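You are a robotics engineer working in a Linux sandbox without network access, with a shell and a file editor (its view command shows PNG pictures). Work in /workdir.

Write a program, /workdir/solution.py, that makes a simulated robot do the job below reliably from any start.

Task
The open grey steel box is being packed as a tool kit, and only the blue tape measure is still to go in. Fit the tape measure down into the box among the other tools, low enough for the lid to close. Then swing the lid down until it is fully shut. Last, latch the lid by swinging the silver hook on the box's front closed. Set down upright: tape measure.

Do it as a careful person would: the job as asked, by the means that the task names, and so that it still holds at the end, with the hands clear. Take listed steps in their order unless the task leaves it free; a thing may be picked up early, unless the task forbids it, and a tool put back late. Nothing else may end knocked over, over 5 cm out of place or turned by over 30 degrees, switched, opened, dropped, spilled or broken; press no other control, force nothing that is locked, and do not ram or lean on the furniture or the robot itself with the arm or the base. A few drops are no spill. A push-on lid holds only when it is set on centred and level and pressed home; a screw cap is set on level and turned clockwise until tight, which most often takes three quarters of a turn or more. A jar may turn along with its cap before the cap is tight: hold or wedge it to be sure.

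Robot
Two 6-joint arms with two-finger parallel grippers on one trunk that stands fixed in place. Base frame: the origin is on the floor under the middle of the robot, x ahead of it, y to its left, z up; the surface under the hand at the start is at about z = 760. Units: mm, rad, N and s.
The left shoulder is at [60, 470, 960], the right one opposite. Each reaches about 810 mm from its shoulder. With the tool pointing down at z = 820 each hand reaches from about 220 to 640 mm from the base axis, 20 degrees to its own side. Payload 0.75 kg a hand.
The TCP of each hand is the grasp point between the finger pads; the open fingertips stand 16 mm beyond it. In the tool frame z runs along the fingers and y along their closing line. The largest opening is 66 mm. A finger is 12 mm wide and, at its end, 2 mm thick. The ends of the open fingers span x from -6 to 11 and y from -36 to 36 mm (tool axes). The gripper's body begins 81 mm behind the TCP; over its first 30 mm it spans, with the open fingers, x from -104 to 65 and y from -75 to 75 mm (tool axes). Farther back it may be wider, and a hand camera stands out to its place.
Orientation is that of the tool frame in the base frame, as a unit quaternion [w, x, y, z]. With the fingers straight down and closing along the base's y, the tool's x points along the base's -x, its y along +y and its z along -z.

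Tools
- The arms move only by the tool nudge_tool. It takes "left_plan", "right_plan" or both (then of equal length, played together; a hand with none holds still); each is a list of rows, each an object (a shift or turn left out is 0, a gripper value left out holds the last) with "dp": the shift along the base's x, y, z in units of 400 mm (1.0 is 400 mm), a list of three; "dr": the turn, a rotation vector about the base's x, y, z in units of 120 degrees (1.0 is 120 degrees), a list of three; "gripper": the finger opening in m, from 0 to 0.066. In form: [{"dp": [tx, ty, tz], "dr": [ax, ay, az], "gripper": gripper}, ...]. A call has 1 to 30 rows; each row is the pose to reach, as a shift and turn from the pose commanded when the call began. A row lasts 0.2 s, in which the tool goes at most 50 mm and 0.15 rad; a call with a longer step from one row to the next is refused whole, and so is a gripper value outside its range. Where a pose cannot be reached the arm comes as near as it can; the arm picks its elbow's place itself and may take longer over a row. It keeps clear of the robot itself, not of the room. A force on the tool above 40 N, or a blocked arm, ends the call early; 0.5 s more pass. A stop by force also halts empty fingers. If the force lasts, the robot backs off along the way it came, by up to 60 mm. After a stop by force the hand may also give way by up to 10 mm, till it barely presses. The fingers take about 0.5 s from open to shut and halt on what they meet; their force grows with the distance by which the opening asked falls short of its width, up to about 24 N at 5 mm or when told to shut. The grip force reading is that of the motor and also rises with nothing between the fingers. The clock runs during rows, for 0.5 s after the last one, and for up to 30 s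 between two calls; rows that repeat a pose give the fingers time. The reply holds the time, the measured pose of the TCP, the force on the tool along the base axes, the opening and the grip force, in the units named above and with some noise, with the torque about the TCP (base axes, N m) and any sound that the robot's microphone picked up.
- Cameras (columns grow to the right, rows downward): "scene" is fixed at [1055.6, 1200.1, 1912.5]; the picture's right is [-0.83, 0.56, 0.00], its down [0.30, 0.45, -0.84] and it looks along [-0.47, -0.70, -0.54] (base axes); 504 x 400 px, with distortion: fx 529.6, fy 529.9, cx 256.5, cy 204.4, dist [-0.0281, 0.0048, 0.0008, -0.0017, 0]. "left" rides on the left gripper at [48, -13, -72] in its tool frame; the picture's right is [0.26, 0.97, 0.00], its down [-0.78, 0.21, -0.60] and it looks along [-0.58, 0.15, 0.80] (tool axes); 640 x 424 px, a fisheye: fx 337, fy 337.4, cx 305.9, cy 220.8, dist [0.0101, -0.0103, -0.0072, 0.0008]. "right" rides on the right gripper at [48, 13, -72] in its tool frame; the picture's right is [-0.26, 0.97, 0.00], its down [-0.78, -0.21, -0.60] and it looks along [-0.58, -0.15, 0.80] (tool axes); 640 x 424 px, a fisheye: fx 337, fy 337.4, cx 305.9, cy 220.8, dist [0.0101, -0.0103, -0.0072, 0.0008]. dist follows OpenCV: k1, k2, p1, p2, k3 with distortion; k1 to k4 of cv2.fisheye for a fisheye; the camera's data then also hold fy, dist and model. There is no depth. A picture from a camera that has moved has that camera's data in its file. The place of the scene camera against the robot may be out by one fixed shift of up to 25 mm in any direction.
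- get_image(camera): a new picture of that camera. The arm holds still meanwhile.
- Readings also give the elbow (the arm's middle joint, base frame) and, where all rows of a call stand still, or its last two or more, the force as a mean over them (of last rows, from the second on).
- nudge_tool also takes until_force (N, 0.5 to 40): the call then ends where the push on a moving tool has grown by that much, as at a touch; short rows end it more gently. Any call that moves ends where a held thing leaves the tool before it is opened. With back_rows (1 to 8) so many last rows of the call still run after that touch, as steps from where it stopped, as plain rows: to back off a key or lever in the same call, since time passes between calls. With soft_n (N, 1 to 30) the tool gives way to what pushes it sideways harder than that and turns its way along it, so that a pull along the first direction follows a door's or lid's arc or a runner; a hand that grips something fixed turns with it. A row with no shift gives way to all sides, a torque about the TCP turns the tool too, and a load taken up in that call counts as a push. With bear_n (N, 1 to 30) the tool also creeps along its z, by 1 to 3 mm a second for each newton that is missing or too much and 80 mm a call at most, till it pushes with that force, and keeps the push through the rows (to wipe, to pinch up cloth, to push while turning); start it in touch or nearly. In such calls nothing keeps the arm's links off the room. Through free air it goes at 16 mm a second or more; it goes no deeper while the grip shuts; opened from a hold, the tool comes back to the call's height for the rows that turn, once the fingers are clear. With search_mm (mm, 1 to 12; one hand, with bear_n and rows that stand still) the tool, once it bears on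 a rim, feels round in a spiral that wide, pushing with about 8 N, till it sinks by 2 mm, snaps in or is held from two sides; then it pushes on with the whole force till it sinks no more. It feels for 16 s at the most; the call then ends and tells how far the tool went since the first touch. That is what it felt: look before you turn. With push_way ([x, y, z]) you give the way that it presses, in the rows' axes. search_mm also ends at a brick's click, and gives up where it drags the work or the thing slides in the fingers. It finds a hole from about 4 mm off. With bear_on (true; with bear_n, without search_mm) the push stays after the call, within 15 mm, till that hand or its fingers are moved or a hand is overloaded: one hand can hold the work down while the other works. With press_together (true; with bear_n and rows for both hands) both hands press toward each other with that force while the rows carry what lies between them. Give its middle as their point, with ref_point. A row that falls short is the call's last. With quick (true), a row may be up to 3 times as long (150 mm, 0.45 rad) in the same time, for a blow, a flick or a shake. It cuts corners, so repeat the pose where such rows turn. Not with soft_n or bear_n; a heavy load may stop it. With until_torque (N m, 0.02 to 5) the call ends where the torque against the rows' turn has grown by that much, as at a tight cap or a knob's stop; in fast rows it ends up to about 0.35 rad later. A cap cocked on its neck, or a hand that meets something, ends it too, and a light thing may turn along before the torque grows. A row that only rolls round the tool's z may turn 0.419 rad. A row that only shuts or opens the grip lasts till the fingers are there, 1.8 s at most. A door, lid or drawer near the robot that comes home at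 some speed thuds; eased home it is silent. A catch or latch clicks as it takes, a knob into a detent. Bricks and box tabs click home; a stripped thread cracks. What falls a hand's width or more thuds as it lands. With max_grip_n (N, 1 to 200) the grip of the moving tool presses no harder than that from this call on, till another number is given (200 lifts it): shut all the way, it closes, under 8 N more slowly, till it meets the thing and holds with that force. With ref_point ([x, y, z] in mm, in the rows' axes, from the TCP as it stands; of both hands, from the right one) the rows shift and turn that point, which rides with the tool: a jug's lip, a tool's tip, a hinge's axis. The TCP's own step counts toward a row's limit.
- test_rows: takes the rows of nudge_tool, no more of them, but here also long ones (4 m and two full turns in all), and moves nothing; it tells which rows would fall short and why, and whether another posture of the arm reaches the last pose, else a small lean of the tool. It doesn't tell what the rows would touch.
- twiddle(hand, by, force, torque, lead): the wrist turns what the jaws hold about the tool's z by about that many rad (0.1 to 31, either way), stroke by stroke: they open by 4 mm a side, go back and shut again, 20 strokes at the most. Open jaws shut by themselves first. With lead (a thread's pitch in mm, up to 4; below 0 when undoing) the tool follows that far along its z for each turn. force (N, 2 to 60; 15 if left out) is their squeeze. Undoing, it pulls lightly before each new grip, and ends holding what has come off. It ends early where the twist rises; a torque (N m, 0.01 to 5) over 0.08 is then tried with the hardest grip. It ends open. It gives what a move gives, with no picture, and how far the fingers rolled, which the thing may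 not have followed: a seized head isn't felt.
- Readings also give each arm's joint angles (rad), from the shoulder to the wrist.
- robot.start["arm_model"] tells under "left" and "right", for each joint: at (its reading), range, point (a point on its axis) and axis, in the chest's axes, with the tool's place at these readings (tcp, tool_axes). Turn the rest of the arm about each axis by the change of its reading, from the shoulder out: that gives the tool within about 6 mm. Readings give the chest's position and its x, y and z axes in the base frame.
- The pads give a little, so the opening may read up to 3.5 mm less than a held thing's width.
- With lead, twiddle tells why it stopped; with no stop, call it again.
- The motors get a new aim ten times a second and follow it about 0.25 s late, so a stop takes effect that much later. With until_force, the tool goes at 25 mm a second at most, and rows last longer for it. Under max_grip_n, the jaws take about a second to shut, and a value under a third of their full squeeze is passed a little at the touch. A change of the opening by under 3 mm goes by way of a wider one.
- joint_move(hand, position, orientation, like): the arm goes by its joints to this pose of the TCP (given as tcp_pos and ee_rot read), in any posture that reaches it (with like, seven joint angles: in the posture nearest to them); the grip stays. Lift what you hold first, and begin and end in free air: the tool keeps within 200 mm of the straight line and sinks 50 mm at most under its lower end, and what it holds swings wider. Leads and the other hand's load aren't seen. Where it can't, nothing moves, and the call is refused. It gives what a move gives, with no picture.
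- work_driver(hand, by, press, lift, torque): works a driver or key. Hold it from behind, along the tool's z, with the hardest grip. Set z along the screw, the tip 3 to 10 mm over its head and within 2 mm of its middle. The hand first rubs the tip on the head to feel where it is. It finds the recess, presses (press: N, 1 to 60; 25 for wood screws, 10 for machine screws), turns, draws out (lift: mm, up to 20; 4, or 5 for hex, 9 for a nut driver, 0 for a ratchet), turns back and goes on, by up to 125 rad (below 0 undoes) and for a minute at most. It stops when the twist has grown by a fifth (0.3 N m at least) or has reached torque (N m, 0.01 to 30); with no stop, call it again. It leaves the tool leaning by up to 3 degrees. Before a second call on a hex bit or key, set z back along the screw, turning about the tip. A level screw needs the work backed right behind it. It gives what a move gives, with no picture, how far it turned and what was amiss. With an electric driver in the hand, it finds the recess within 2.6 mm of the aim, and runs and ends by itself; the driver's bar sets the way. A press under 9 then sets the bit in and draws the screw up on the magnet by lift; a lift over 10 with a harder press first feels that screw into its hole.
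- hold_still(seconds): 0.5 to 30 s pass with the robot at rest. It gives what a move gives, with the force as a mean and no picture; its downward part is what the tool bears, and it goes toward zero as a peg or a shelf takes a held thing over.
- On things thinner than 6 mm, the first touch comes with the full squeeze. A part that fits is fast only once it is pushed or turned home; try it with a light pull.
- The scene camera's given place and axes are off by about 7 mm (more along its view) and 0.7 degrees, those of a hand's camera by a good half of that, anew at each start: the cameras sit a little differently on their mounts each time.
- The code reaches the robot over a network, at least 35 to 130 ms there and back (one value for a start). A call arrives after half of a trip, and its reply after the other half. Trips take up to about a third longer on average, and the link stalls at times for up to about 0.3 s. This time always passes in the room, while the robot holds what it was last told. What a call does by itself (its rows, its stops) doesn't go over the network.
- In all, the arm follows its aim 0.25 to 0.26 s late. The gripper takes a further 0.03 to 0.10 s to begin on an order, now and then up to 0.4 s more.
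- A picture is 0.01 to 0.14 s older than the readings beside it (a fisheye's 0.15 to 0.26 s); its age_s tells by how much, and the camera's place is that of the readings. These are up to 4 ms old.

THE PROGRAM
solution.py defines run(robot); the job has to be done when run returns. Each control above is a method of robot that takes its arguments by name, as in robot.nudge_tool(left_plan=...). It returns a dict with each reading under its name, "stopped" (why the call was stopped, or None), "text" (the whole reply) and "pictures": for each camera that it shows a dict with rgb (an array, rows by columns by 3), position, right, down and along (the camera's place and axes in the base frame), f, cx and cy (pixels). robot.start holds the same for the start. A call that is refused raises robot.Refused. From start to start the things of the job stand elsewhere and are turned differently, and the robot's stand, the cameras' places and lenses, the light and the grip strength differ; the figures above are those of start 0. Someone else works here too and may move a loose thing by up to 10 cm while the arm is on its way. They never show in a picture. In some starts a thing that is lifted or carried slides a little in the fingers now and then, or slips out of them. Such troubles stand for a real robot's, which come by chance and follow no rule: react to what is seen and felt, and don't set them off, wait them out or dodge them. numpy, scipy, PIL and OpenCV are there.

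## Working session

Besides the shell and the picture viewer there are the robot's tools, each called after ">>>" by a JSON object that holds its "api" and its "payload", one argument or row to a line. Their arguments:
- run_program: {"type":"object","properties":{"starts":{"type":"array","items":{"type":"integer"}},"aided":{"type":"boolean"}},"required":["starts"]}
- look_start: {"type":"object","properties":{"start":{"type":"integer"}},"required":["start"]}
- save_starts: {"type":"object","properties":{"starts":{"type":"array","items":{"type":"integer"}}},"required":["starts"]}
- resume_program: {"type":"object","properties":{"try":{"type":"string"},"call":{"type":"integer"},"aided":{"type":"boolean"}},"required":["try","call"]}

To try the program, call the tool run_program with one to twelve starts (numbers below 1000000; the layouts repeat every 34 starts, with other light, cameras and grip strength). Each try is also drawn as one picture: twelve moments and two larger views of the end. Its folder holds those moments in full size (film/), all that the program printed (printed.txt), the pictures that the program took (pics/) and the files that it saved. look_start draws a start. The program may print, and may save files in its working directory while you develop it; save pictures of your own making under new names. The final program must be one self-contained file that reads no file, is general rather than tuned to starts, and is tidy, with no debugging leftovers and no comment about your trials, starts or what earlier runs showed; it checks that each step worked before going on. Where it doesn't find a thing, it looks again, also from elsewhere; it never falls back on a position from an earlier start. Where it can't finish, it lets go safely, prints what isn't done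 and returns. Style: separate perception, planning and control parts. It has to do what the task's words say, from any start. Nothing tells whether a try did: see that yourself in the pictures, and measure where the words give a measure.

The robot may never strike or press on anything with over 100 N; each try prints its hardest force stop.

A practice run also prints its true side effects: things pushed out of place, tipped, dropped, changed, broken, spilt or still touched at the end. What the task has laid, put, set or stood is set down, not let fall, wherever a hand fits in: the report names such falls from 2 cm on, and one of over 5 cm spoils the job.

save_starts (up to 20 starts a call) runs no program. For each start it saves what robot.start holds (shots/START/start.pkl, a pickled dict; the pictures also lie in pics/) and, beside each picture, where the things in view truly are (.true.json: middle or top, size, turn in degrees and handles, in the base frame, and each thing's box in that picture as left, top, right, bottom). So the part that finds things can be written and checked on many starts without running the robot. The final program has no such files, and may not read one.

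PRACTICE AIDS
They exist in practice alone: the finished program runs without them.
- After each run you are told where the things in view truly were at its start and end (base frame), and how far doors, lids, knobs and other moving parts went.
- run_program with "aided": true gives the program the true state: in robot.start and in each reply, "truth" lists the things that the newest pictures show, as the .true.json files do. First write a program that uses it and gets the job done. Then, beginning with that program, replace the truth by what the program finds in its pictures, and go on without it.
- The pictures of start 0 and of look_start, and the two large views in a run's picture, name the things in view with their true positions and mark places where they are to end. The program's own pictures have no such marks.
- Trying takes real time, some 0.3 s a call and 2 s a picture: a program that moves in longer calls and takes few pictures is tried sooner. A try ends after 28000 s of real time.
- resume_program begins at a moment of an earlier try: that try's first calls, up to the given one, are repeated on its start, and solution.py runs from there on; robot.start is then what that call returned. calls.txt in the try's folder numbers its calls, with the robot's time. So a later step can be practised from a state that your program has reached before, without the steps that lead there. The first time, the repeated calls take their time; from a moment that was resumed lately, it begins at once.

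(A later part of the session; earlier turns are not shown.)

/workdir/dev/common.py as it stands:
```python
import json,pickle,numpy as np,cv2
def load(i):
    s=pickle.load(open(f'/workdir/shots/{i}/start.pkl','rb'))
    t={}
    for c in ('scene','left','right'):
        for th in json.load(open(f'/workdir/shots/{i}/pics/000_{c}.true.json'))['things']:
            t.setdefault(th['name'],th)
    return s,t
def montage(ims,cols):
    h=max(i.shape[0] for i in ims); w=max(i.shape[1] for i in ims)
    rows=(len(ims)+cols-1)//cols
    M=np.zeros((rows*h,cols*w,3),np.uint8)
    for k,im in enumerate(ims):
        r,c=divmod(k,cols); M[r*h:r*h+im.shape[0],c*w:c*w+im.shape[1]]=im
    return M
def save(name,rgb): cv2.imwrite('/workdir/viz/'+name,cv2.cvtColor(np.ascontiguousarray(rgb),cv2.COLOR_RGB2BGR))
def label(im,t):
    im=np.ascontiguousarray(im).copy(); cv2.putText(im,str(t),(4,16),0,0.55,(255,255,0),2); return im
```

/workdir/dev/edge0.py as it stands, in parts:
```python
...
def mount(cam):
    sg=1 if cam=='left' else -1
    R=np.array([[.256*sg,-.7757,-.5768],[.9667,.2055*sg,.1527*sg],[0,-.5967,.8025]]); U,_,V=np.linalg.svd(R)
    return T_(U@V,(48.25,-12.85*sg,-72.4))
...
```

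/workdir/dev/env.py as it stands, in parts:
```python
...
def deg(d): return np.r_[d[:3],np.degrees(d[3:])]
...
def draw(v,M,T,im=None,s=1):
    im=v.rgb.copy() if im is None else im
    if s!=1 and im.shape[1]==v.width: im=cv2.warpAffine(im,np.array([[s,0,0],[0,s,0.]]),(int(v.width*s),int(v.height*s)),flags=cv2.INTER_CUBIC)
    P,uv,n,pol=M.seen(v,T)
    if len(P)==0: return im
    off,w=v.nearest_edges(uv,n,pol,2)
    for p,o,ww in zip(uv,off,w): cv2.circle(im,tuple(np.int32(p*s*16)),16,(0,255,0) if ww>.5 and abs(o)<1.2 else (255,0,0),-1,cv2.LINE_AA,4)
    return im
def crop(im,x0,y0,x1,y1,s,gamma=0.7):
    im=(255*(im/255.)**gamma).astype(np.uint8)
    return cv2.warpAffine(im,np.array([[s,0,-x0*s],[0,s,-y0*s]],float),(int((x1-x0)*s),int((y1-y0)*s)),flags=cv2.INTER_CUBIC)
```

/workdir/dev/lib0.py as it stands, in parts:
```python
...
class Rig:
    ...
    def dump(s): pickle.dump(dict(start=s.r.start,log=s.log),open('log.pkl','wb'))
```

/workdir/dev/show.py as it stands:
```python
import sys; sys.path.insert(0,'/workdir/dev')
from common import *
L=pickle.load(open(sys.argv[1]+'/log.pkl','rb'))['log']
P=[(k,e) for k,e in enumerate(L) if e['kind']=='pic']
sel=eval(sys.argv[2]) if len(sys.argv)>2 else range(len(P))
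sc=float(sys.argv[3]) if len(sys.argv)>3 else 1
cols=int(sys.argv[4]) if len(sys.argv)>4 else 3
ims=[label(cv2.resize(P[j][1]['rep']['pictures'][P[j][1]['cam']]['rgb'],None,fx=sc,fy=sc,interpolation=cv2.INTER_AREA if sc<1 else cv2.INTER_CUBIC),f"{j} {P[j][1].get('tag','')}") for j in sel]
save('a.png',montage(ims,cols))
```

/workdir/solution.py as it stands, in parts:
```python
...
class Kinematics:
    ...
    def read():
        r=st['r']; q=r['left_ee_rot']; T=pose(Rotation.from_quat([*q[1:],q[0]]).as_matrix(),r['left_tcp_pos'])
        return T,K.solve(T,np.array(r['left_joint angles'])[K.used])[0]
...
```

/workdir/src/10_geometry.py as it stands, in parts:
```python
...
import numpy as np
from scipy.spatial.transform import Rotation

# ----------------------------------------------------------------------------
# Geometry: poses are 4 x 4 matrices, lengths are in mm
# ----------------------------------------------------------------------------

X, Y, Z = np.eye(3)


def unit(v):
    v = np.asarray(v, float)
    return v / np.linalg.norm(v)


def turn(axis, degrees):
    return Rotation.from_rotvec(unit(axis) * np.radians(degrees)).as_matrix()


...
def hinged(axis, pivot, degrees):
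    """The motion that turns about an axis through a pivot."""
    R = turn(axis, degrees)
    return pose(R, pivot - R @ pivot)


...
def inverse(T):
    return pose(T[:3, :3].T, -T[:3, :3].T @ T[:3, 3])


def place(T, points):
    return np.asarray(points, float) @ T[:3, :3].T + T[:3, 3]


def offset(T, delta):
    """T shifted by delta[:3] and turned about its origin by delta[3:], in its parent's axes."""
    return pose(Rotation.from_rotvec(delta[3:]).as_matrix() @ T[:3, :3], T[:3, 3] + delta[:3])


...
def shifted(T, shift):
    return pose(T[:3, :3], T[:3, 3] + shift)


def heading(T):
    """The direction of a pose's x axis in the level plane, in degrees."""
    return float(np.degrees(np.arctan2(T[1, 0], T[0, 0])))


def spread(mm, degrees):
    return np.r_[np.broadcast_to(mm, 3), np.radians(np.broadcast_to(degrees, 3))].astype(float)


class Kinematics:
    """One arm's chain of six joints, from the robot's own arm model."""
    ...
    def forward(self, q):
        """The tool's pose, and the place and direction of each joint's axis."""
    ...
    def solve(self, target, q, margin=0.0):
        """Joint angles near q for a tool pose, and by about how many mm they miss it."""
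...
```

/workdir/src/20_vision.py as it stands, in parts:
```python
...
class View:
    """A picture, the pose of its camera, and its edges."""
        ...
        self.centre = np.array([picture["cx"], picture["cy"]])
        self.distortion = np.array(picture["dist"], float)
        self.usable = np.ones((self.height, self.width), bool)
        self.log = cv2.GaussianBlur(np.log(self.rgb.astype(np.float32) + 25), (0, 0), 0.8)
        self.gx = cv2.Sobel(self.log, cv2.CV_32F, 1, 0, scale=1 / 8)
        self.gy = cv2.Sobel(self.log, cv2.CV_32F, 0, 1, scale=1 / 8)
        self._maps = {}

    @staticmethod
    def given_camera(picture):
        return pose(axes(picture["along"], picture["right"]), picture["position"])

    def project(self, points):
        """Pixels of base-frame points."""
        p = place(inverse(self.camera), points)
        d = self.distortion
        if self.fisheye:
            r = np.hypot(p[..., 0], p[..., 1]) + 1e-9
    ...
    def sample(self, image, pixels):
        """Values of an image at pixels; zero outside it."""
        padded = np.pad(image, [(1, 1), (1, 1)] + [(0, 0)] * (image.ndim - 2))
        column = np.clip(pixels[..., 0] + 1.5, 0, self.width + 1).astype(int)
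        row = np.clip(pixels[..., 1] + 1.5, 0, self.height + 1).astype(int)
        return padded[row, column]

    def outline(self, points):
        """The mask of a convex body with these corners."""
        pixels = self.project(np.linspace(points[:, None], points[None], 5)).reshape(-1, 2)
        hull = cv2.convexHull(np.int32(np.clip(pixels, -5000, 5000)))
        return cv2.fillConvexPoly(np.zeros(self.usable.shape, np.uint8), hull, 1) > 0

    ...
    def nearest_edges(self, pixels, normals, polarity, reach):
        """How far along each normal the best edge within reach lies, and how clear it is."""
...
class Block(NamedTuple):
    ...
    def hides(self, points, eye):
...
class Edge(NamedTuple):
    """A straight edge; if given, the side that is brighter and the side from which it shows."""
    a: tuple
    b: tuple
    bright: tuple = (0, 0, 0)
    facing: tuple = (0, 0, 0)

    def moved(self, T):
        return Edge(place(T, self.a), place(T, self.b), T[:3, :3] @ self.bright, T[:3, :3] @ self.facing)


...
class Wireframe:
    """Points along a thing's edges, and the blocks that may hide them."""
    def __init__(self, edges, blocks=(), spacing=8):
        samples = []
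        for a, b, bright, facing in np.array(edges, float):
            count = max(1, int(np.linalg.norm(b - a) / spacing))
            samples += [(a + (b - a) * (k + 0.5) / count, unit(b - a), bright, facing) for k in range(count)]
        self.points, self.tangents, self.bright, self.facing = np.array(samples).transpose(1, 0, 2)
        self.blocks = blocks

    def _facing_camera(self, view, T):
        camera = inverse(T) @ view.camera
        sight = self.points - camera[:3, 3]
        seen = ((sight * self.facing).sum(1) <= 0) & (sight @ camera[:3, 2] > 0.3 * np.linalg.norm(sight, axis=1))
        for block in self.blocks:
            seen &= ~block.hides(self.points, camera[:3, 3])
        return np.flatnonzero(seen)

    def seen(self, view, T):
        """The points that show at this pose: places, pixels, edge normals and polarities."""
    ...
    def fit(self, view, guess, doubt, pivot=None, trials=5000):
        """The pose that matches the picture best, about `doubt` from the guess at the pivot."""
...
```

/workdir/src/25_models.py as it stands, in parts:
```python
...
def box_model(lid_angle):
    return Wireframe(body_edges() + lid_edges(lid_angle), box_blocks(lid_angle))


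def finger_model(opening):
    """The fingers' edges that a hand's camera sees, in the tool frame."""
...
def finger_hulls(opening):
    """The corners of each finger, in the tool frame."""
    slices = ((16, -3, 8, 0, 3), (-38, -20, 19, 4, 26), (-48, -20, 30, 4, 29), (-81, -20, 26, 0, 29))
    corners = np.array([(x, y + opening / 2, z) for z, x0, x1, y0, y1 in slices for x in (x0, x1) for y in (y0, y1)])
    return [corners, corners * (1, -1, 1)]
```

```bash
cd /workdir; cat > src/50_control.py <<'E'


# ----------------------------------------------------------------------------
# Control
# ----------------------------------------------------------------------------

FAST, STEADY, SLOW = 42, 25, 8  # mm per row


class Arm:
    """One arm and its camera. Its poses are the readings, corrected by what the camera has shown."""

    def __init__(self, robot, side):
        self.robot, self.side = robot, side
        self.sign = 1 if side == "left" else -1
        start = robot.start
        chest = pose(np.transpose(start["chest axes"]), start["chest position"])
        self.chain = Kinematics(start["arm_model"][side], chest)
        self.shoulder = self.chain.points[1]
        self.error = np.zeros(6)
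        self.lead = np.zeros(6)
        self.seen_box = False
        self._note(start)
        self.home = self.q
        self.mount = inverse(self.read) @ View.given_camera(start["pictures"][side])

    def _note(self, reply):
        w, x, y, z = reply[f"{self.side}_ee_rot"]
        self.read = pose(Rotation.from_quat([x, y, z, w]).as_matrix(), reply[f"{self.side}_tcp_pos"])
        angles = np.array(reply[f"{self.side}_joint angles"])[self.chain.used]
        self.q = self.chain.solve(self.read, angles)[0]
        self.opening = reply[f"{self.side}_grip_width"]
        self.text = reply["text"]

    @property
    def pose(self):
        return offset(self.read, self.error)

    def pose_at(self, q):
        return offset(self.chain.forward(q)[0], self.error)

    def joints_for(self, target, seed=None):
        """Joint angles for a pose, clear of the limits and of full stretch, or None."""
        q, miss = self.chain.solve(offset(target, -self.error), self.q if seed is None else seed, margin=0.03)
        return q if miss < 0.5 and q[2] > 0.3 else None

    def look(self):
        view = View(self.robot.get_image(camera=self.side)["pictures"][self.side], self.pose @ self.mount)
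        for hull in finger_hulls(self.opening):
            view.ignore(place(self.pose, hull))
        return view

    def grip(self, opening):
        self._note(self.robot.nudge_tool(**{f"{self.side}_plan": [{"gripper": opening / 1000}] * 2}))

    def _friction(self, q):
        """The angle by which each joint's command has to lead before the joint moves."""
        reach = np.linalg.norm((self.chain.forward(q)[0][:3, 3] - self.shoulder)[:2])
        return 0.85 * np.radians([0.18, 0.25 + 0.0022 * reach, 0.55, 0.28, 0.28, 0.1])

    def _commands(self, path):
        """Joint commands that lead a path by the friction, in steps that a row allows."""
        q, lead = self.q, self.lead
        commands = [q + lead]
        for goal in path:
            way = np.sign(goal - q) * (np.abs(goal - q) > 3e-4)
            lead = np.where(way == 0, lead, way * np.maximum(self._friction(goal), way * lead))
            for command in ([q + lead] if len(commands) == 1 else []) + [goal + lead]:
                step = difference(self.chain.forward(command)[0], self.chain.forward(commands[-1])[0])
                commands += list(np.linspace(commands[-1], command, rows_for(step, 46) + 1)[1:])
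            q = goal
        return commands

    def run(self, path, **options):
        """Follow joint angles; tells whether the path was run to its end."""
        commands = self._commands(path)
        for first in range(0, len(commands) - 1, 30):
            begin, *poses = (self.chain.forward(q)[0] for q in commands[first:first + 31])
            rows = [{"dp": (d[:3] / 400).tolist(), "dr": (d[3:] / np.radians(120)).tolist()}
                    for d in (difference(T, begin) for T in poses)]
            reply = self.robot.nudge_tool(**{f"{self.side}_plan": rows}, **options)
            self._note(reply)
            if reply["stopped"]:
                self.lead = np.zeros(6)
                if "until_force" in options:
                    return False
                raise Trouble(f"the {self.side} arm was stopped: {reply['stopped']}")
        self.lead = commands[-1] - self.q
        return True

    def follow(self, targets, pace=STEADY, **options):
        """Go through poses on straight lines."""
        T, q, path = self.pose, self.q, []
        for target in targets:
            step = difference(target, T)
            count = rows_for(step, pace)
            for k in range(1, count + 1):
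                q, miss = self.chain.solve(offset(offset(T, step * k / count), -self.error), q, margin=0.02)
                if miss > 8:
                    raise Trouble(f"a pose is out of the {self.side} arm's reach")
                path.append(q)
            T = target
        return self.run(path, **options)

    def swing(self, goal, pace=FAST):
        """Go to joint angles through free air."""
        poses = [self.chain.forward(q)[0] for q in np.linspace(self.q, goal, 9)]
        count = max(rows_for(8 * difference(b, a), pace) for a, b in zip(poses, poses[1:]))
        self.run(np.linspace(self.q, goal, count + 1)[1:])

    def settle(self, target, tolerance=1.2):
        """Take out what friction has left of the way to a pose in free air."""
        for _ in range(3):
            if np.linalg.norm(difference(target, self.pose) * (1, 1, 1, 100, 100, 100)) < tolerance:
                break
            self.follow([target], SLOW)


def rows_for(step, pace):
    return int(max(np.linalg.norm(step[:3]), 330 * np.linalg.norm(step[3:])) / pace) + 1
E
python3 - <<'E'
p='/workdir/src/20_vision.py'; s=open(p).read()
s=s.replace('''    @staticmethod
    def _across(''','''    def ignore(self, points):
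        """Leave out what a convex body hides."""
        self.usable &= cv2.dilate(np.uint8(self.outline(points)), np.ones((7, 7))) == 0

    @staticmethod
    def _across(''')
open(p,'w').write(s)
p='/workdir/src/10_geometry.py'; s=open(p).read()
s=s.replace('''import Rotation

# ---''','''import Rotation


class Trouble(Exception):
    """A step could not be done."""


# ---''')
open(p,'w').write(s)
E
cat > dev/wrap.py <<'E'


# ---- development only
import pickle as _pk, traceback as _tb
_run = run
class _Log:
    def __init__(s, r): s._r = r; s.log = []; s.start = r.start; s.Refused = r.Refused; s.truth = r.start.get('truth'); s.n = 0
    def __getattr__(s, k):
        f = getattr(s._r, k)
        def call(**kw):
            rep = f(**kw); s.n += 1
            if rep.get('truth'): s.truth = rep['truth']
            s.log.append(dict(kind='pic' if k == 'get_image' else 'move', cam=kw.get('camera'), rep=rep, kw=kw, n=s.n))
            if k != 'get_image' and any(w in rep['text'].lower() for w in ('sound', 'heard', 'click', 'thud', 'short')) or rep.get('stopped'):
                print('  [%d]' % s.n, ' '.join(l for l in rep['text'].split('\n') if not l.startswith(('left_', 'right_', 'chest')))[:260])
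            return rep
        return call
_look = Arm.look
def _look2(self):
    v = _look(self); self.robot.log[-1].update(camera=v.camera, tool=self.pose, read=self.read, mount=self.mount, opening=self.opening, usable=np.packbits(v.usable)); return v
Arm.look = _look2
def note(*a):
    def f(x):
        if isinstance(x, np.ndarray):
            if x.shape == (4, 4): x = np.r_[x[:3, 3], heading(x)]
            elif x.shape == (6,): x = np.r_[x[:3], np.degrees(x[3:])]
            return '[' + ' '.join('%.1f' % v for v in x.ravel()) + ']'
        return '%.2f' % x if isinstance(x, (float, np.floating)) else str(x)
    print('%d:' % _L.n, *map(f, a))
def run(robot):
    global _L
    _L = _Log(robot)
    try: _run(_L)
    except Exception: _tb.print_exc(file=__import__('sys').stdout)
    finally: _pk.dump(dict(start=robot.start, log=_L.log), open('log.pkl', 'wb'))
E
cat > dev/g1.py <<'E'

DOWN = np.diag([-1.0, 1, -1])
def leaned(arm, T, pivot):
    out = unit((T[:3, 3] - arm.shoulder) * (1, 1, 0))
    for lean in (0, 4, -4, 8, -8, 12, -12, 16, 20, 25, 30):
        C = hinged(np.cross(out, Z), pivot, lean) @ T
        if arm.joints_for(C) is not None: return C
    raise Trouble('reach')
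def vantage(arm, point, R, distance):
    T = pose(R, point - R @ (arm.mount[:3, 3] + distance * unit([-0.3, 0.08 * arm.sign, 1])))
    return leaned(arm, T, point)
def run(robot):
    L = Arm(robot, 'left')
    def truth():
        t = robot.truth; t = t['things'] if isinstance(t, dict) else t
        return {x['name']: x for x in t}
    view = View(robot.start['pictures']['left'], L.read @ L.mount)
    f = finger_model(66).fit(view, L.read, spread(3.3, .25), view.camera[:3, 3], 2000)
    L.mount = inverse(f.pose) @ view.camera; note('mount', f.share, L.mount)
    M = box_model(105); v = View(robot.start['pictures']['scene'])
    box = M.fit(v, pose(position=(420, 0, TABLE)), spread((90, 130, 1), (.1, .1, 9)), trials=20000).pose
    box = M.fit(v, box, spread((12, 12, 8), (.5, .5, 2)), trials=2000).pose
    box = pose(turn(Z, heading(box)), (*box[:2, 3], TABLE)); Rb = box[:3, :3]
    def register(d, v=None):
        nonlocal box
        v = v or L.look(); f = M.fit(v, box, d, L.pose[:3, 3]); H = inverse(f.pose) @ L.pose
        if f.share > .4 and f.matched > 40:
            L.error = difference(pose(Rb @ H[:3, :3], L.read[:3, 3]), L.read); box = pose(Rb, L.read[:3, 3] - Rb @ H[:3, 3])
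        note('reg', f.share, f.matched, box, L.error)
    P = turn(Z, -90) @ DOWN
    L.swing(L.joints_for(vantage(L, place(box, (-44, 100, 4)), Rb @ P, 320))); register(spread(15, 3))
    L.swing(L.joints_for(vantage(L, place(box, (-30, 360, 30)), Rb @ P, 400))); register(spread(5, 1.5))
    t = truth()
    if 'tape measure' not in t:
        L.swing(L.joints_for(vantage(L, place(box, (-30, 450, 30)), Rb @ P, 400))); register(spread(5, 1.5)); t = truth()
    t = t['tape measure']; c = np.array(t['centre']); yaw = (t['yaw'] + 120) % 180 - 120; R = turn(Z, yaw) @ DOWN
    G = pose(R, (*c[:2], box[2, 3] + 52)); note('tape', c, yaw)
    L.swing(L.joints_for(leaned(L, shifted(G, Z * 170), G[:3, 3]))); register(spread(5, 1.5))
    L.follow([leaned(L, shifted(G, Z * 90), G[:3, 3])]); register(spread(4, 1))
    c = np.array(truth()['tape measure']['centre']); G[:2, 3] = c[:2]
    T = shifted(G, Z * 45); L.follow([T]); L.settle(T); note('err', difference(T, L.pose)); L.look()
    L.follow([G], SLOW); note('err', difference(G, L.pose)); L.settle(G); note('err', difference(G, L.pose)); L.look()
    L.grip(0); note('w', L.opening); L.look()
    L.follow([shifted(G, Z * 60), leaned(L, shifted(G, Z * 150), G[:3, 3] + Z * 150)]); note('w', L.opening); L.look()
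    S = lambda h: pose(Rb @ P, place(box, (-44, 125, 56 + h)))
    H = leaned(L, S(145), S(145)[:3, 3]); L.swing(L.joints_for(H), STEADY); L.settle(H); register(spread(5, 1.5))
    H = leaned(L, S(135), S(135)[:3, 3]); L.settle(H)
    H = leaned(L, S(70), S(70)[:3, 3]); L.follow([H], 15); L.settle(H); register(spread(3, 1))
    L.follow([S(20)], SLOW); L.settle(S(20)); register(spread(3, 1))
    r = L.follow([S(-8)], 4, until_force=8); note('down', r, difference(L.pose, S(0)), L.text[-0:0]); L.look()
    L.grip(42); note('open', L.opening, difference(L.pose, S(0))); L.look()
    L.follow([S(40), leaned(L, S(110), S(110)[:3, 3])], 12); L.grip(66); register(spread(4, 1))
    L.swing(L.joints_for(vantage(L, place(box, (-44, 125, 40)), Rb @ P, 280))); register(spread(4, 1))
E
cat > dev/mk.sh <<'E'
#!/bin/bash
# mk.sh [task file]: development build
cd /workdir
if [ -n "$1" ]; then cat src/[1-5]*.py "$@" dev/wrap.py > solution.py; else cat src/*.py dev/wrap.py > solution.py; fi
python3 -m py_compile solution.py
E
chmod +x dev/mk.sh; dev/mk.sh dev/g1.py
```

```text
(no output)
```

>>> {"api": "run_program", "payload": {
  "starts": [12],
  "aided": true
}}

```text
start 12: the program ran to its end; ended at 64 s after 49 calls; force stops 0; side effects: none; picture: runs/008_start12/film.png
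truly, at the start (base frame, mm): tape measure middle [359.0, 296.0, 793.0], turned -60.0 degrees; safe box top [370.0, 0.0, 764.0], turned -90.0 degrees; battery box lid middle [518.0, 1.0, 980.0], turned to 105.0 degrees (shut 0.0, open 105.0); battery box hook middle [261.0, -26.0, 857.0], turned to 70.0 degrees (shut 0.0, open 70.0); sanding block middle [350.0, 410.0, 775.0], turned -90.0 degrees
truly, at the end (base frame, mm): tape measure middle [326.0, 122.0, 797.0], turned -90.0 degrees; safe box top [370.0, 0.0, 764.0], turned -90.0 degrees; battery box lid middle [518.0, 1.0, 980.0], turned to 105.0 degrees (shut 0.0, open 105.0); battery box hook middle [261.0, -26.0, 857.0], turned to 70.0 degrees (shut 0.0, open 70.0); torch middle [370.0, 90.0, 786.0], turned -90.0 degrees; stubby screwdriver middle [413.0, 55.0, 780.0], turned -90.0 degrees; steel battery box middle [370.0, 0.0, 821.0], turned -90.0 degrees; sanding block middle [350.0, 410.0, 775.0], turned -90.0 degrees; spring clamp middle [392.0, -106.0, 776.0], turned -90.0 degrees; plug adapter middle [581.0, 147.0, 764.0], turned -75.0 degrees; pliers middle [585.0, 17.0, 768.0], turned -8.0 degrees; solder reel middle [555.0, 435.0, 779.0], turned -90.0 degrees
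truly, parts that move: battery box lid turns from 0 (shut) to 105 (open) degrees: 105 at the start, 105 to 105 on the way, 105 at the end; battery box hook turns from 0 (shut) to 70 (open) degrees: 70 at the start, 70 to 70 on the way, 70 at the end
0: mount 0.89 [46.6 -7.9 -73.9 75.2]
2: reg 0.73 287.48 [367.9 -2.0 757.2 0.1] [0.0 0.0 0.0 0.2 -0.7 0.1]
4: reg 0.77 315.80 [370.6 2.5 760.6 0.1] [0.0 0.0 0.0 0.4 -1.1 -0.7]
4: tape [359.0 296.0 793.0] -60.00
6: reg 0.85 237.06 [370.9 -1.3 759.8 0.1] [0.0 0.0 0.0 0.1 -0.8 -0.6]
8: reg 0.89 116.24 [371.0 0.4 758.5 0.1] [0.0 0.0 0.0 0.0 -0.6 -0.6]
12: err [0.5 1.7 0.9 0.1 -0.2 0.3]
14: err [4.0 -3.3 3.9 -0.2 -0.7 -0.4]
17: err [-1.0 0.6 0.8 0.3 0.2 0.3]
19: w 31.70
21: w 31.70
27: reg 0.79 114.95 [370.5 1.1 760.8 0.1] [0.0 0.0 0.0 -0.4 -0.8 -0.5]
35: reg 0.75 63.02 [370.4 0.9 761.4 0.1] [0.0 0.0 0.0 -0.1 -0.9 -0.5]
40: reg 0.78 42.71 [371.1 1.5 761.1 0.1] [0.0 0.0 0.0 -0.2 -0.6 -0.6]
  [41] time_s: 56.1 left joints allow a turn about the tool's z of: [2.269, -3.665] stopped in row 1 (left hand): the force on the tool changed by as much as was asked; the commanded pose now lies on the row's line, as far along as the tool got
41: down False [-0.1 -2.7 20.8 -0.9 -0.1 -0.6] 
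43: open 41.40 [-0.1 -2.8 20.9 -0.9 -0.1 -0.6]
47: reg 0.71 172.95 [371.2 1.5 760.8 0.1] [0.0 0.0 0.0 -0.3 -0.8 -0.4]
49: reg 0.69 265.21 [372.4 3.9 764.5 0.1] [0.0 0.0 0.0 0.0 -1.3 -0.5]
```

```bash
cd /workdir; python3 dev/show.py runs/008_start12 "range(15)" 0.5 4
```

```text
(no output)
```

View /workdir/viz/a.png

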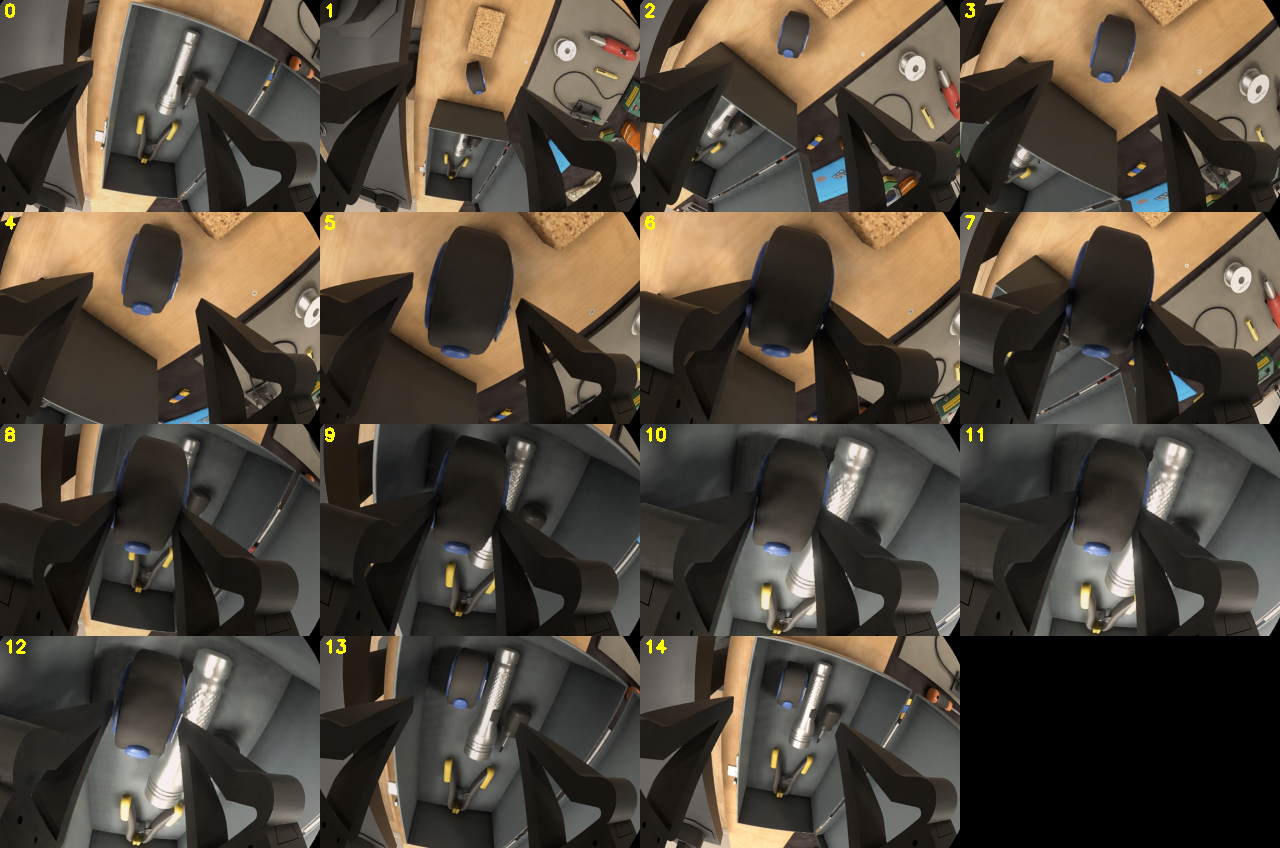

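```bash
cd /workdir; cat > dev/g2.py <<'E'

DOWN = np.diag([-1.0, 1, -1])
def leaned(arm, T, pivot):
    out = unit((T[:3, 3] - arm.shoulder) * (1, 1, 0))
    for lean in (0, 4, -4, 8, -8, 12, -12, 16, 20, 25, 30):
        C = hinged(np.cross(out, Z), pivot, lean) @ T
        if arm.joints_for(C) is not None: return C
    return None
def vantage(arm, point, R, distance):
    T = pose(R, point - R @ (arm.mount[:3, 3] + distance * unit([-0.3, 0.08 * arm.sign, 1])))
    return leaned(arm, T, point)
def run(robot):
    L = Arm(robot, 'left')
    view = View(robot.start['pictures']['left'], L.read @ L.mount)
    f = finger_model(66).fit(view, L.read, spread(3.3, .25), view.camera[:3, 3], 2000)
    L.mount = inverse(f.pose) @ view.camera; note('mount', f.share, L.mount)
    c = np.array([308, 354, 793.])
    for tilt, yaws in ((0, (0, -90)), (30, (-120, -90, -60, -25, 0, 30, 60, 100, 150))):
        for yaw in yaws:
            T = vantage(L, c, turn(Z, yaw) @ turn(Y, -tilt) @ DOWN, 170)
            if T is None: continue
            note(tilt, yaw, T)
            L.follow([shifted(L.pose, Z * (1000 - L.pose[2, 3]))], FAST)
            U = leaned(L, shifted(T, Z * 90), T[:3, 3] + Z * 90)
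            if U is None: continue
            L.swing(L.joints_for(U)); L.follow([T]); L.look()
E
dev/mk.sh dev/g2.py
```

```text
(no output)
```

>>> {"api": "run_program", "payload": {
  "starts": [19],
  "aided": true
}}

```text
start 19: the program ran to its end; ended at 55 s after 40 calls; force stops 0; side effects: none; picture: runs/009_start19/film.png
truly, at the start (base frame, mm): tape measure middle [308.0, 354.0, 793.0], turned 121.0 degrees; safe box top [411.0, -32.0, 764.0], turned -84.0 degrees; battery box lid middle [558.0, -14.0, 980.0], turned to 105.0 degrees (shut 0.0, open 105.0); battery box hook middle [306.0, -70.0, 857.0], turned to 70.0 degrees (shut 0.0, open 70.0); sanding block middle [400.0, 410.0, 775.0], turned -90.0 degrees
truly, at the end (base frame, mm): tape measure middle [308.0, 354.0, 793.0], turned 121.0 degrees; safe box top [411.0, -32.0, 764.0], turned -84.0 degrees; battery box lid middle [558.0, -14.0, 980.0], turned to 105.0 degrees (shut 0.0, open 105.0); battery box hook middle [306.0, -70.0, 857.0], turned to 70.0 degrees (shut 0.0, open 70.0); sanding block middle [400.0, 410.0, 775.0], turned -90.0 degrees; torch middle [401.0, 57.0, 786.0], turned -83.0 degrees; stubby screwdriver middle [448.0, 28.0, 780.0], turned -83.0 degrees; solder reel middle [605.0, 435.0, 779.0], turned -90.0 degrees; steel battery box middle [411.0, -32.0, 821.0], turned -84.0 degrees; plug adapter middle [631.0, 147.0, 764.0], turned -75.0 degrees; pliers middle [635.0, 17.0, 768.0], turned -8.0 degrees
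truly, parts that move: battery box lid turns from 0 (shut) to 105 (open) degrees: 105 at the start, 105 to 105 on the way, 105 at the end; battery box hook turns from 0 (shut) to 70 (open) degrees: 70 at the start, 70 to 70 on the way, 70 at the end
0: mount 0.92 [47.8 -11.6 -74.9 75.1]
0: 0 0 [307.1 352.6 880.5 180.0]
4: 0 -90 [306.6 354.9 880.5 90.0]
8: 30 -120 [329.0 393.3 868.3 60.0]
12: 30 -90 [306.6 398.5 868.3 90.0]
16: 30 -60 [284.5 391.8 868.3 120.0]
20: 30 -25 [267.0 371.5 868.3 155.0]
24: 30 0 [263.5 352.6 868.3 180.0]
28: 30 30 [270.2 330.5 868.3 -150.0]
32: 30 60 [287.0 314.7 868.3 -120.0]
36: 30 100 [317.1 310.4 868.3 -80.0]
```

```bash
cd /workdir/dev; cat >> env.py <<'E'
def logpics(run):
    import glob
    d=glob.glob(f'/workdir/runs/{run}*')[0]
    return [e for e in pickle.load(open(d+'/log.pkl','rb'))['log'] if e['kind']=='pic']
def mkview(e):
    p=e['rep']['pictures'][e['cam']]; v=View(p,e.get('camera'))
    if 'usable' in e: v.usable=np.unpackbits(e['usable']).reshape(v.usable.shape).astype(bool)
    return v
def things(e):
    t=e['rep'].get('truth') or []; t=t['things'] if isinstance(t,dict) else t
    return {x['name']:x for x in t}
E
python3 - <<'E'
from env import *
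P=logpics('009'); ims=[]
for k,e in enumerate(P):
    v=mkview(e); u=v.project(np.array([308,354,793.]))
    ims.append(label(crop(v.rgb,u[0]-95,u[1]-90,u[0]+95,u[1]+100,1.7,0.55),k))
save('a.png',montage(ims,4))
E
```

```text
(no output)
```

View /workdir/viz/a.png

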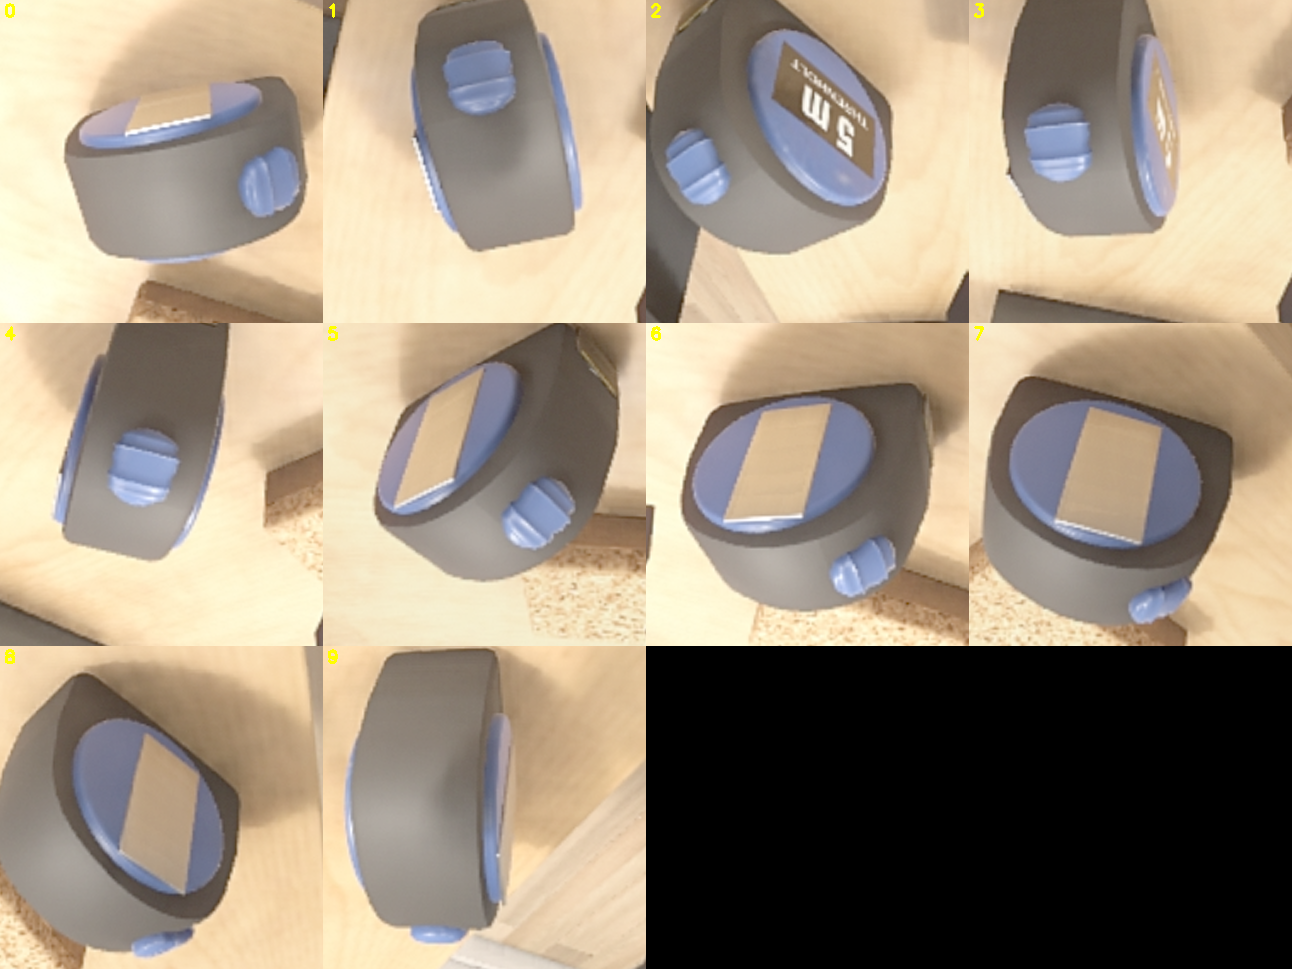

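```bash
cd /workdir; python3 - <<'E'
p='/workdir/src/20_vision.py'; s=open(p).read()
s=s.replace('''    """A straight edge; if given, the side that is brighter and the side from which it shows."""''','''    """A straight edge; if given, its brighter side and the sides from which it does and doesn't show."""''')
s=s.replace('''    facing: tuple = (0, 0, 0)

    def moved(self, T):
        return Edge(place(T, self.a), place(T, self.b), T[:3, :3] @ self.bright, T[:3, :3] @ self.facing)''','''    facing: tuple = (0, 0, 0)
    averted: tuple = (0, 0, 0)

    def moved(self, T):
        return Edge(*place(T, self[:2]), *(np.array(self[2:]) @ T[:3, :3].T))''')
s=s.replace('''        for a, b, bright, facing in np.array(edges, float):''','''        for a, b, *sides in np.array(edges, float):''')
s=s.replace('''unit(b - a), bright, facing) for k in range(count)]
        self.points, self.tangents, self.bright, self.facing = np.array(samples).transpose(1, 0, 2)''','''unit(b - a), *sides) for k in range(count)]
        self.points, self.tangents, self.bright, self.facing, self.averted = np.array(samples).transpose(1, 0, 2)''')
s=s.replace('''        seen = ((sight * self.facing).sum(1) <= 0) & (sight @ camera[:3, 2] > 0.3 * np.linalg.norm(sight, axis=1))
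''','''        seen = ((sight * self.facing).sum(1) <= 0) & ((sight * self.averted).sum(1) >= 0)
        seen &= sight @ camera[:3, 2] > 0.3 * np.linalg.norm(sight, axis=1)
''')
open(p,'w').write(s)
E
cd dev; cat > tp.py <<'E'
from env import *
D0=dict(cx=-2.5,cz=33.5,R=33.5,xr=-30,zr=4,xf=34,zf=14,hw=13.5,rd=26,dx=-2.5,dz=33.5,dy=15.5,ba=45,br=36,bw=8.5,bl=11,a0=20,a1=200)
def tmodel(d):
    prof=[(d['xr']+3,0),(d['xf']-2,0),(d['xf'],3),(d['xf'],d['zf'])]+[(d['cx']+d['R']*np.cos(a),d['cz']+d['R']*np.sin(a)) for a in np.radians(np.linspace(d['a0'],d['a1'],19))]+[(d['xr'],d['zr'])]
    P=np.array([(x,0,z) for x,z in prof]); N=[unit(np.cross(Y,P[k-1]-P[k])) for k in range(len(P))]; N=[n if n@(P[k]-(0,0,30))>0 else -n for k,n in enumerate(N)]
    E=[]
    for k in range(len(P)):
        n,m=N[k],N[(k+1)%len(P)]
        for s in(Y,-Y):
            E+=[Edge(P[k-1]+s*d['hw'],P[k]+s*d['hw'],n,s,n),Edge(P[k-1]+s*d['hw'],P[k]+s*d['hw'],s,n,s)]
        E+=[Edge(P[k]-Y*(d['hw']-1),P[k]+Y*(d['hw']-1),n+m,a,b) for a,b in((n,m),(m,n))]
    for s in(Y,-Y):
        C=[np.array((d['dx']+d['rd']*np.cos(a),0,d['dz']+d['rd']*np.sin(a))) for a in np.radians(np.arange(0,360,10))]
        for k in range(36):
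            out=unit(C[k]+C[k-1]-2*np.array((d['dx'],0,d['dz'])))
            E+=[Edge(C[k-1]+s*d['hw'],C[k]+s*d['hw'],-out,unit(s*1+out*0.15),-out),Edge(C[k-1]+s*d['dy'],C[k]+s*d['dy'],-out,s,out)]
    r=turn(Y,-d['ba'])@X; t=np.cross(r,Y); c=np.array((d['cx'],0,d['cz']))+r*d['br']
    C=[c+t*d['bl']*np.cos(a)+Y*d['bw']*np.sin(a) for a in np.radians(np.arange(0,360,24))]
    E+=[Edge(C[k-1],C[k],unit(2*c-C[k]-C[k-1]),r) for k in range(len(C))]
    return Wireframe(E,spacing=d.get('sp',3))
def bundle(items,build,d,free,ranges):
    d=dict(d); nf=len(free)
    for R in ranges:
        M=build(d); dX=[]
        for k in free:
            for h in(.02,-.02):
                M2=build({**d,k:d[k]+h})
                if len(M2.points)==len(M.points) and np.abs(M2.points-M.points).max()<.1: break
            dX.append((M2.points-M.points)/h)
        H=np.zeros((nf,nf)); g=np.zeros(nf); back=[]; tot=cnt=0
        for v,T,T0,sig in items:
            idx=M._facing_camera(v,T); idx=idx[v.sample(v.usable,v.project(place(T,M.points[idx])))]
            pts,px,n,pol=M.seen(v,T); off,w=v.nearest_edges(px,n,pol,R)
            sl=np.stack([((v.project(pts+a*.1)-px)*n).sum(1)*10 for a in(X,Y,Z)],1); J6=np.c_[sl,np.cross(pts-T[:3,3],sl)]
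            Jd=np.stack([(sl*(x[idx]@T[:3,:3].T)).sum(1) for x in dX],1)
            W=w/(1+(off/(.5*R))**2)*.2; tot+=(w*np.exp(-.5*(off/.9)**2)).sum(); cnt+=len(idx)
            A=J6.T@(J6*W[:,None])+np.diag(1/sig**2); B=J6.T@(Jd*W[:,None]); a=J6.T@(W*off)-difference(T,T0)/sig**2
            Ai=np.linalg.inv(A); H+=Jd.T@(Jd*W[:,None])-B.T@Ai@B; g+=Jd.T@(W*off)-B.T@Ai@a; back.append((Ai,a,B))
        dd=np.linalg.solve(H+np.eye(nf)*.1,g)
        for k,x in zip(free,dd): d[k]+=x
        for it,b in zip(items,back): it[1]=offset(it[1],b[0]@(b[1]-b[2]@dd))
    print(round(tot/cnt,3),{k:(round(float(d[k]),1),round(float(s),1)) for k,s in zip(free,np.sqrt(np.diag(np.linalg.inv(H+np.eye(nf)*.1))))})
    return d
if __name__=='__main__':
    items=[]; M=tmodel(D0); sig=spread((5,5,2),2)
    for run,sel,T0 in(('009',range(10),pose(turn(Z,121),(308,354,760))),('008',(2,3,4,5),pose(turn(Z,-60),(360,296,759)))):
        P=logpics(run)
        for k in sel:
            v=mkview(P[k]); f,G=max(((M.fit(v,G,sig,trials=2000),G) for G in (T0,T0@pose(turn(Z,180)))),key=lambda f:f[0].matched); v._maps={}
            print(deg(difference(f.pose,T0)).round(1),round(f.share,2)); items.append([v,f.pose,G,sig])
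    free=['cx','cz','R','xr','xf','zf','hw','rd','dx','dz','dy','ba','br','bw','bl','a0','a1']
    d=bundle(items,tmodel,D0,free,(8,8,6,6,5,5,4,4,3,3)); M=tmodel(d)
    for it in items: it[1]=M.fit(it[0],it[2],sig,trials=2000).pose; it[0]._maps={}
    d=bundle(items,tmodel,d,free,(5,4,4,3,3,2,2,2)); M=tmodel(d); pickle.dump(d,open('td.pkl','wb'))
    ims=[]
    for v,T,T0,_ in items[:8]+items[10:]:
        u=v.project(place(T,(0,0,33))); im=draw(v,M,T,(255*(v.rgb/255.)**.55).astype(np.uint8),2)
        ims.append(crop(im,2*u[0]-170,2*u[1]-170,2*u[0]+170,2*u[1]+190,.92,1)); print(deg(difference(T,T0)).round(1))
    save('a.png',montage(ims,4))
E
python3 tp.py
```

```text
[-2.2  7.6  0.2 -0.9  0.1 -1.4] 0.34
[ 0.7 10.3 -0.1 -0.8  0.3 -0.5] 0.32
[ -5.7   7.8   0.   -0.6   1.1 179.3] 0.33
[ -9.3   6.7  -2.2  -0.5   1.3 179.6] 0.33
[-10.7   5.   -1.2  -3.5  -0.6 179.6] 0.34
[ -4.9   0.3  -0.8  -0.9  -0.3 179.7] 0.38
[5.  1.5 0.6 0.1 0.  0.1] 0.38
[  12.5   -2.1    2.4   -1.6    0.5 -179.9] 0.3
[  13.7    3.5    2.2   -2.1   -1.2 -179.7] 0.31
[10.6  2.5  0.  -0.2  0.8 -0.2] 0.26
[  -2.2    0.5   -0.     0.8    0.5 -180. ] 0.35
[  -2.6    1.4   -0.1    1.4    0.5 -179.9] 0.36
[  -2.9    0.9   -0.1    1.5    0.5 -179.9] 0.34
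[  -3.2    0.9    0.3    0.6    0.4 -179.9] 0.3
0.578 {'cx': (-0.5, 1.0), 'cz': (29.6, 0.5), 'R': (34.8, 0.3), 'xr': (-34.0, 1.1), 'xf': (35.5, 1.0), 'zf': (14.6, 2.3), 'hw': (15.3, 0.1), 'rd': (26.1, 0.2), 'dx': (0.1, 1.1), 'dz': (33.5, 0.5), 'dy': (18.7, 0.3), 'ba': (49.1, 0.9), 'br': (39.8, 0.5), 'bw': (8.4, 0.3), 'bl': (6.8, 0.3), 'a0': (17.0, 2.4), 'a1': (189.9, 2.7)}
0.56 {'cx': (-0.2, 1.1), 'cz': (30.5, 0.5), 'R': (34.7, 0.3), 'xr': (-34.9, 1.1), 'xf': (35.4, 1.0), 'zf': (16.7, 2.6), 'hw': (15.2, 0.1), 'rd': (26.3, 0.2), 'dx': (0.4, 1.1), 'dz': (33.8, 0.5), 'dy': (18.7, 0.3), 'ba': (48.9, 1.0), 'br': (39.6, 0.6), 'bw': (8.3, 0.4), 'bl': (6.8, 0.4), 'a0': (14.2, 2.5), 'a1': (183.2, 3.1)}
[ 1.9  8.7 -1.4  0.9 -1.  -1.6]
[ 2.4  8.  -2.4  1.6  0.3 -2.7]
[-9.1  6.1 -2.8  1.3  2.3 -3.8]
[-10.4   1.5  -1.8  -1.7   1.5  -3.2]
[-7.5 -1.2 -0.9  0.4 -1.   0.1]
[-1.2  1.9 -2.9  2.4 -0.1 -1.7]
[ 8.4  1.4  1.4  2.8 -0.9 -0.9]
[12.6  1.1  4.4  3.  -0.1 -1.3]
[ 0.2 -0.1  0.1  0.2 -0.5 -0.3]
[-0.3  0.8  0.   0.9 -0.4 -0.1]
[-0.4  0.4  2.6  1.6 -0.2  0.1]
[-0.3  1.   2.3  1.6 -0.4 -0. ]
```

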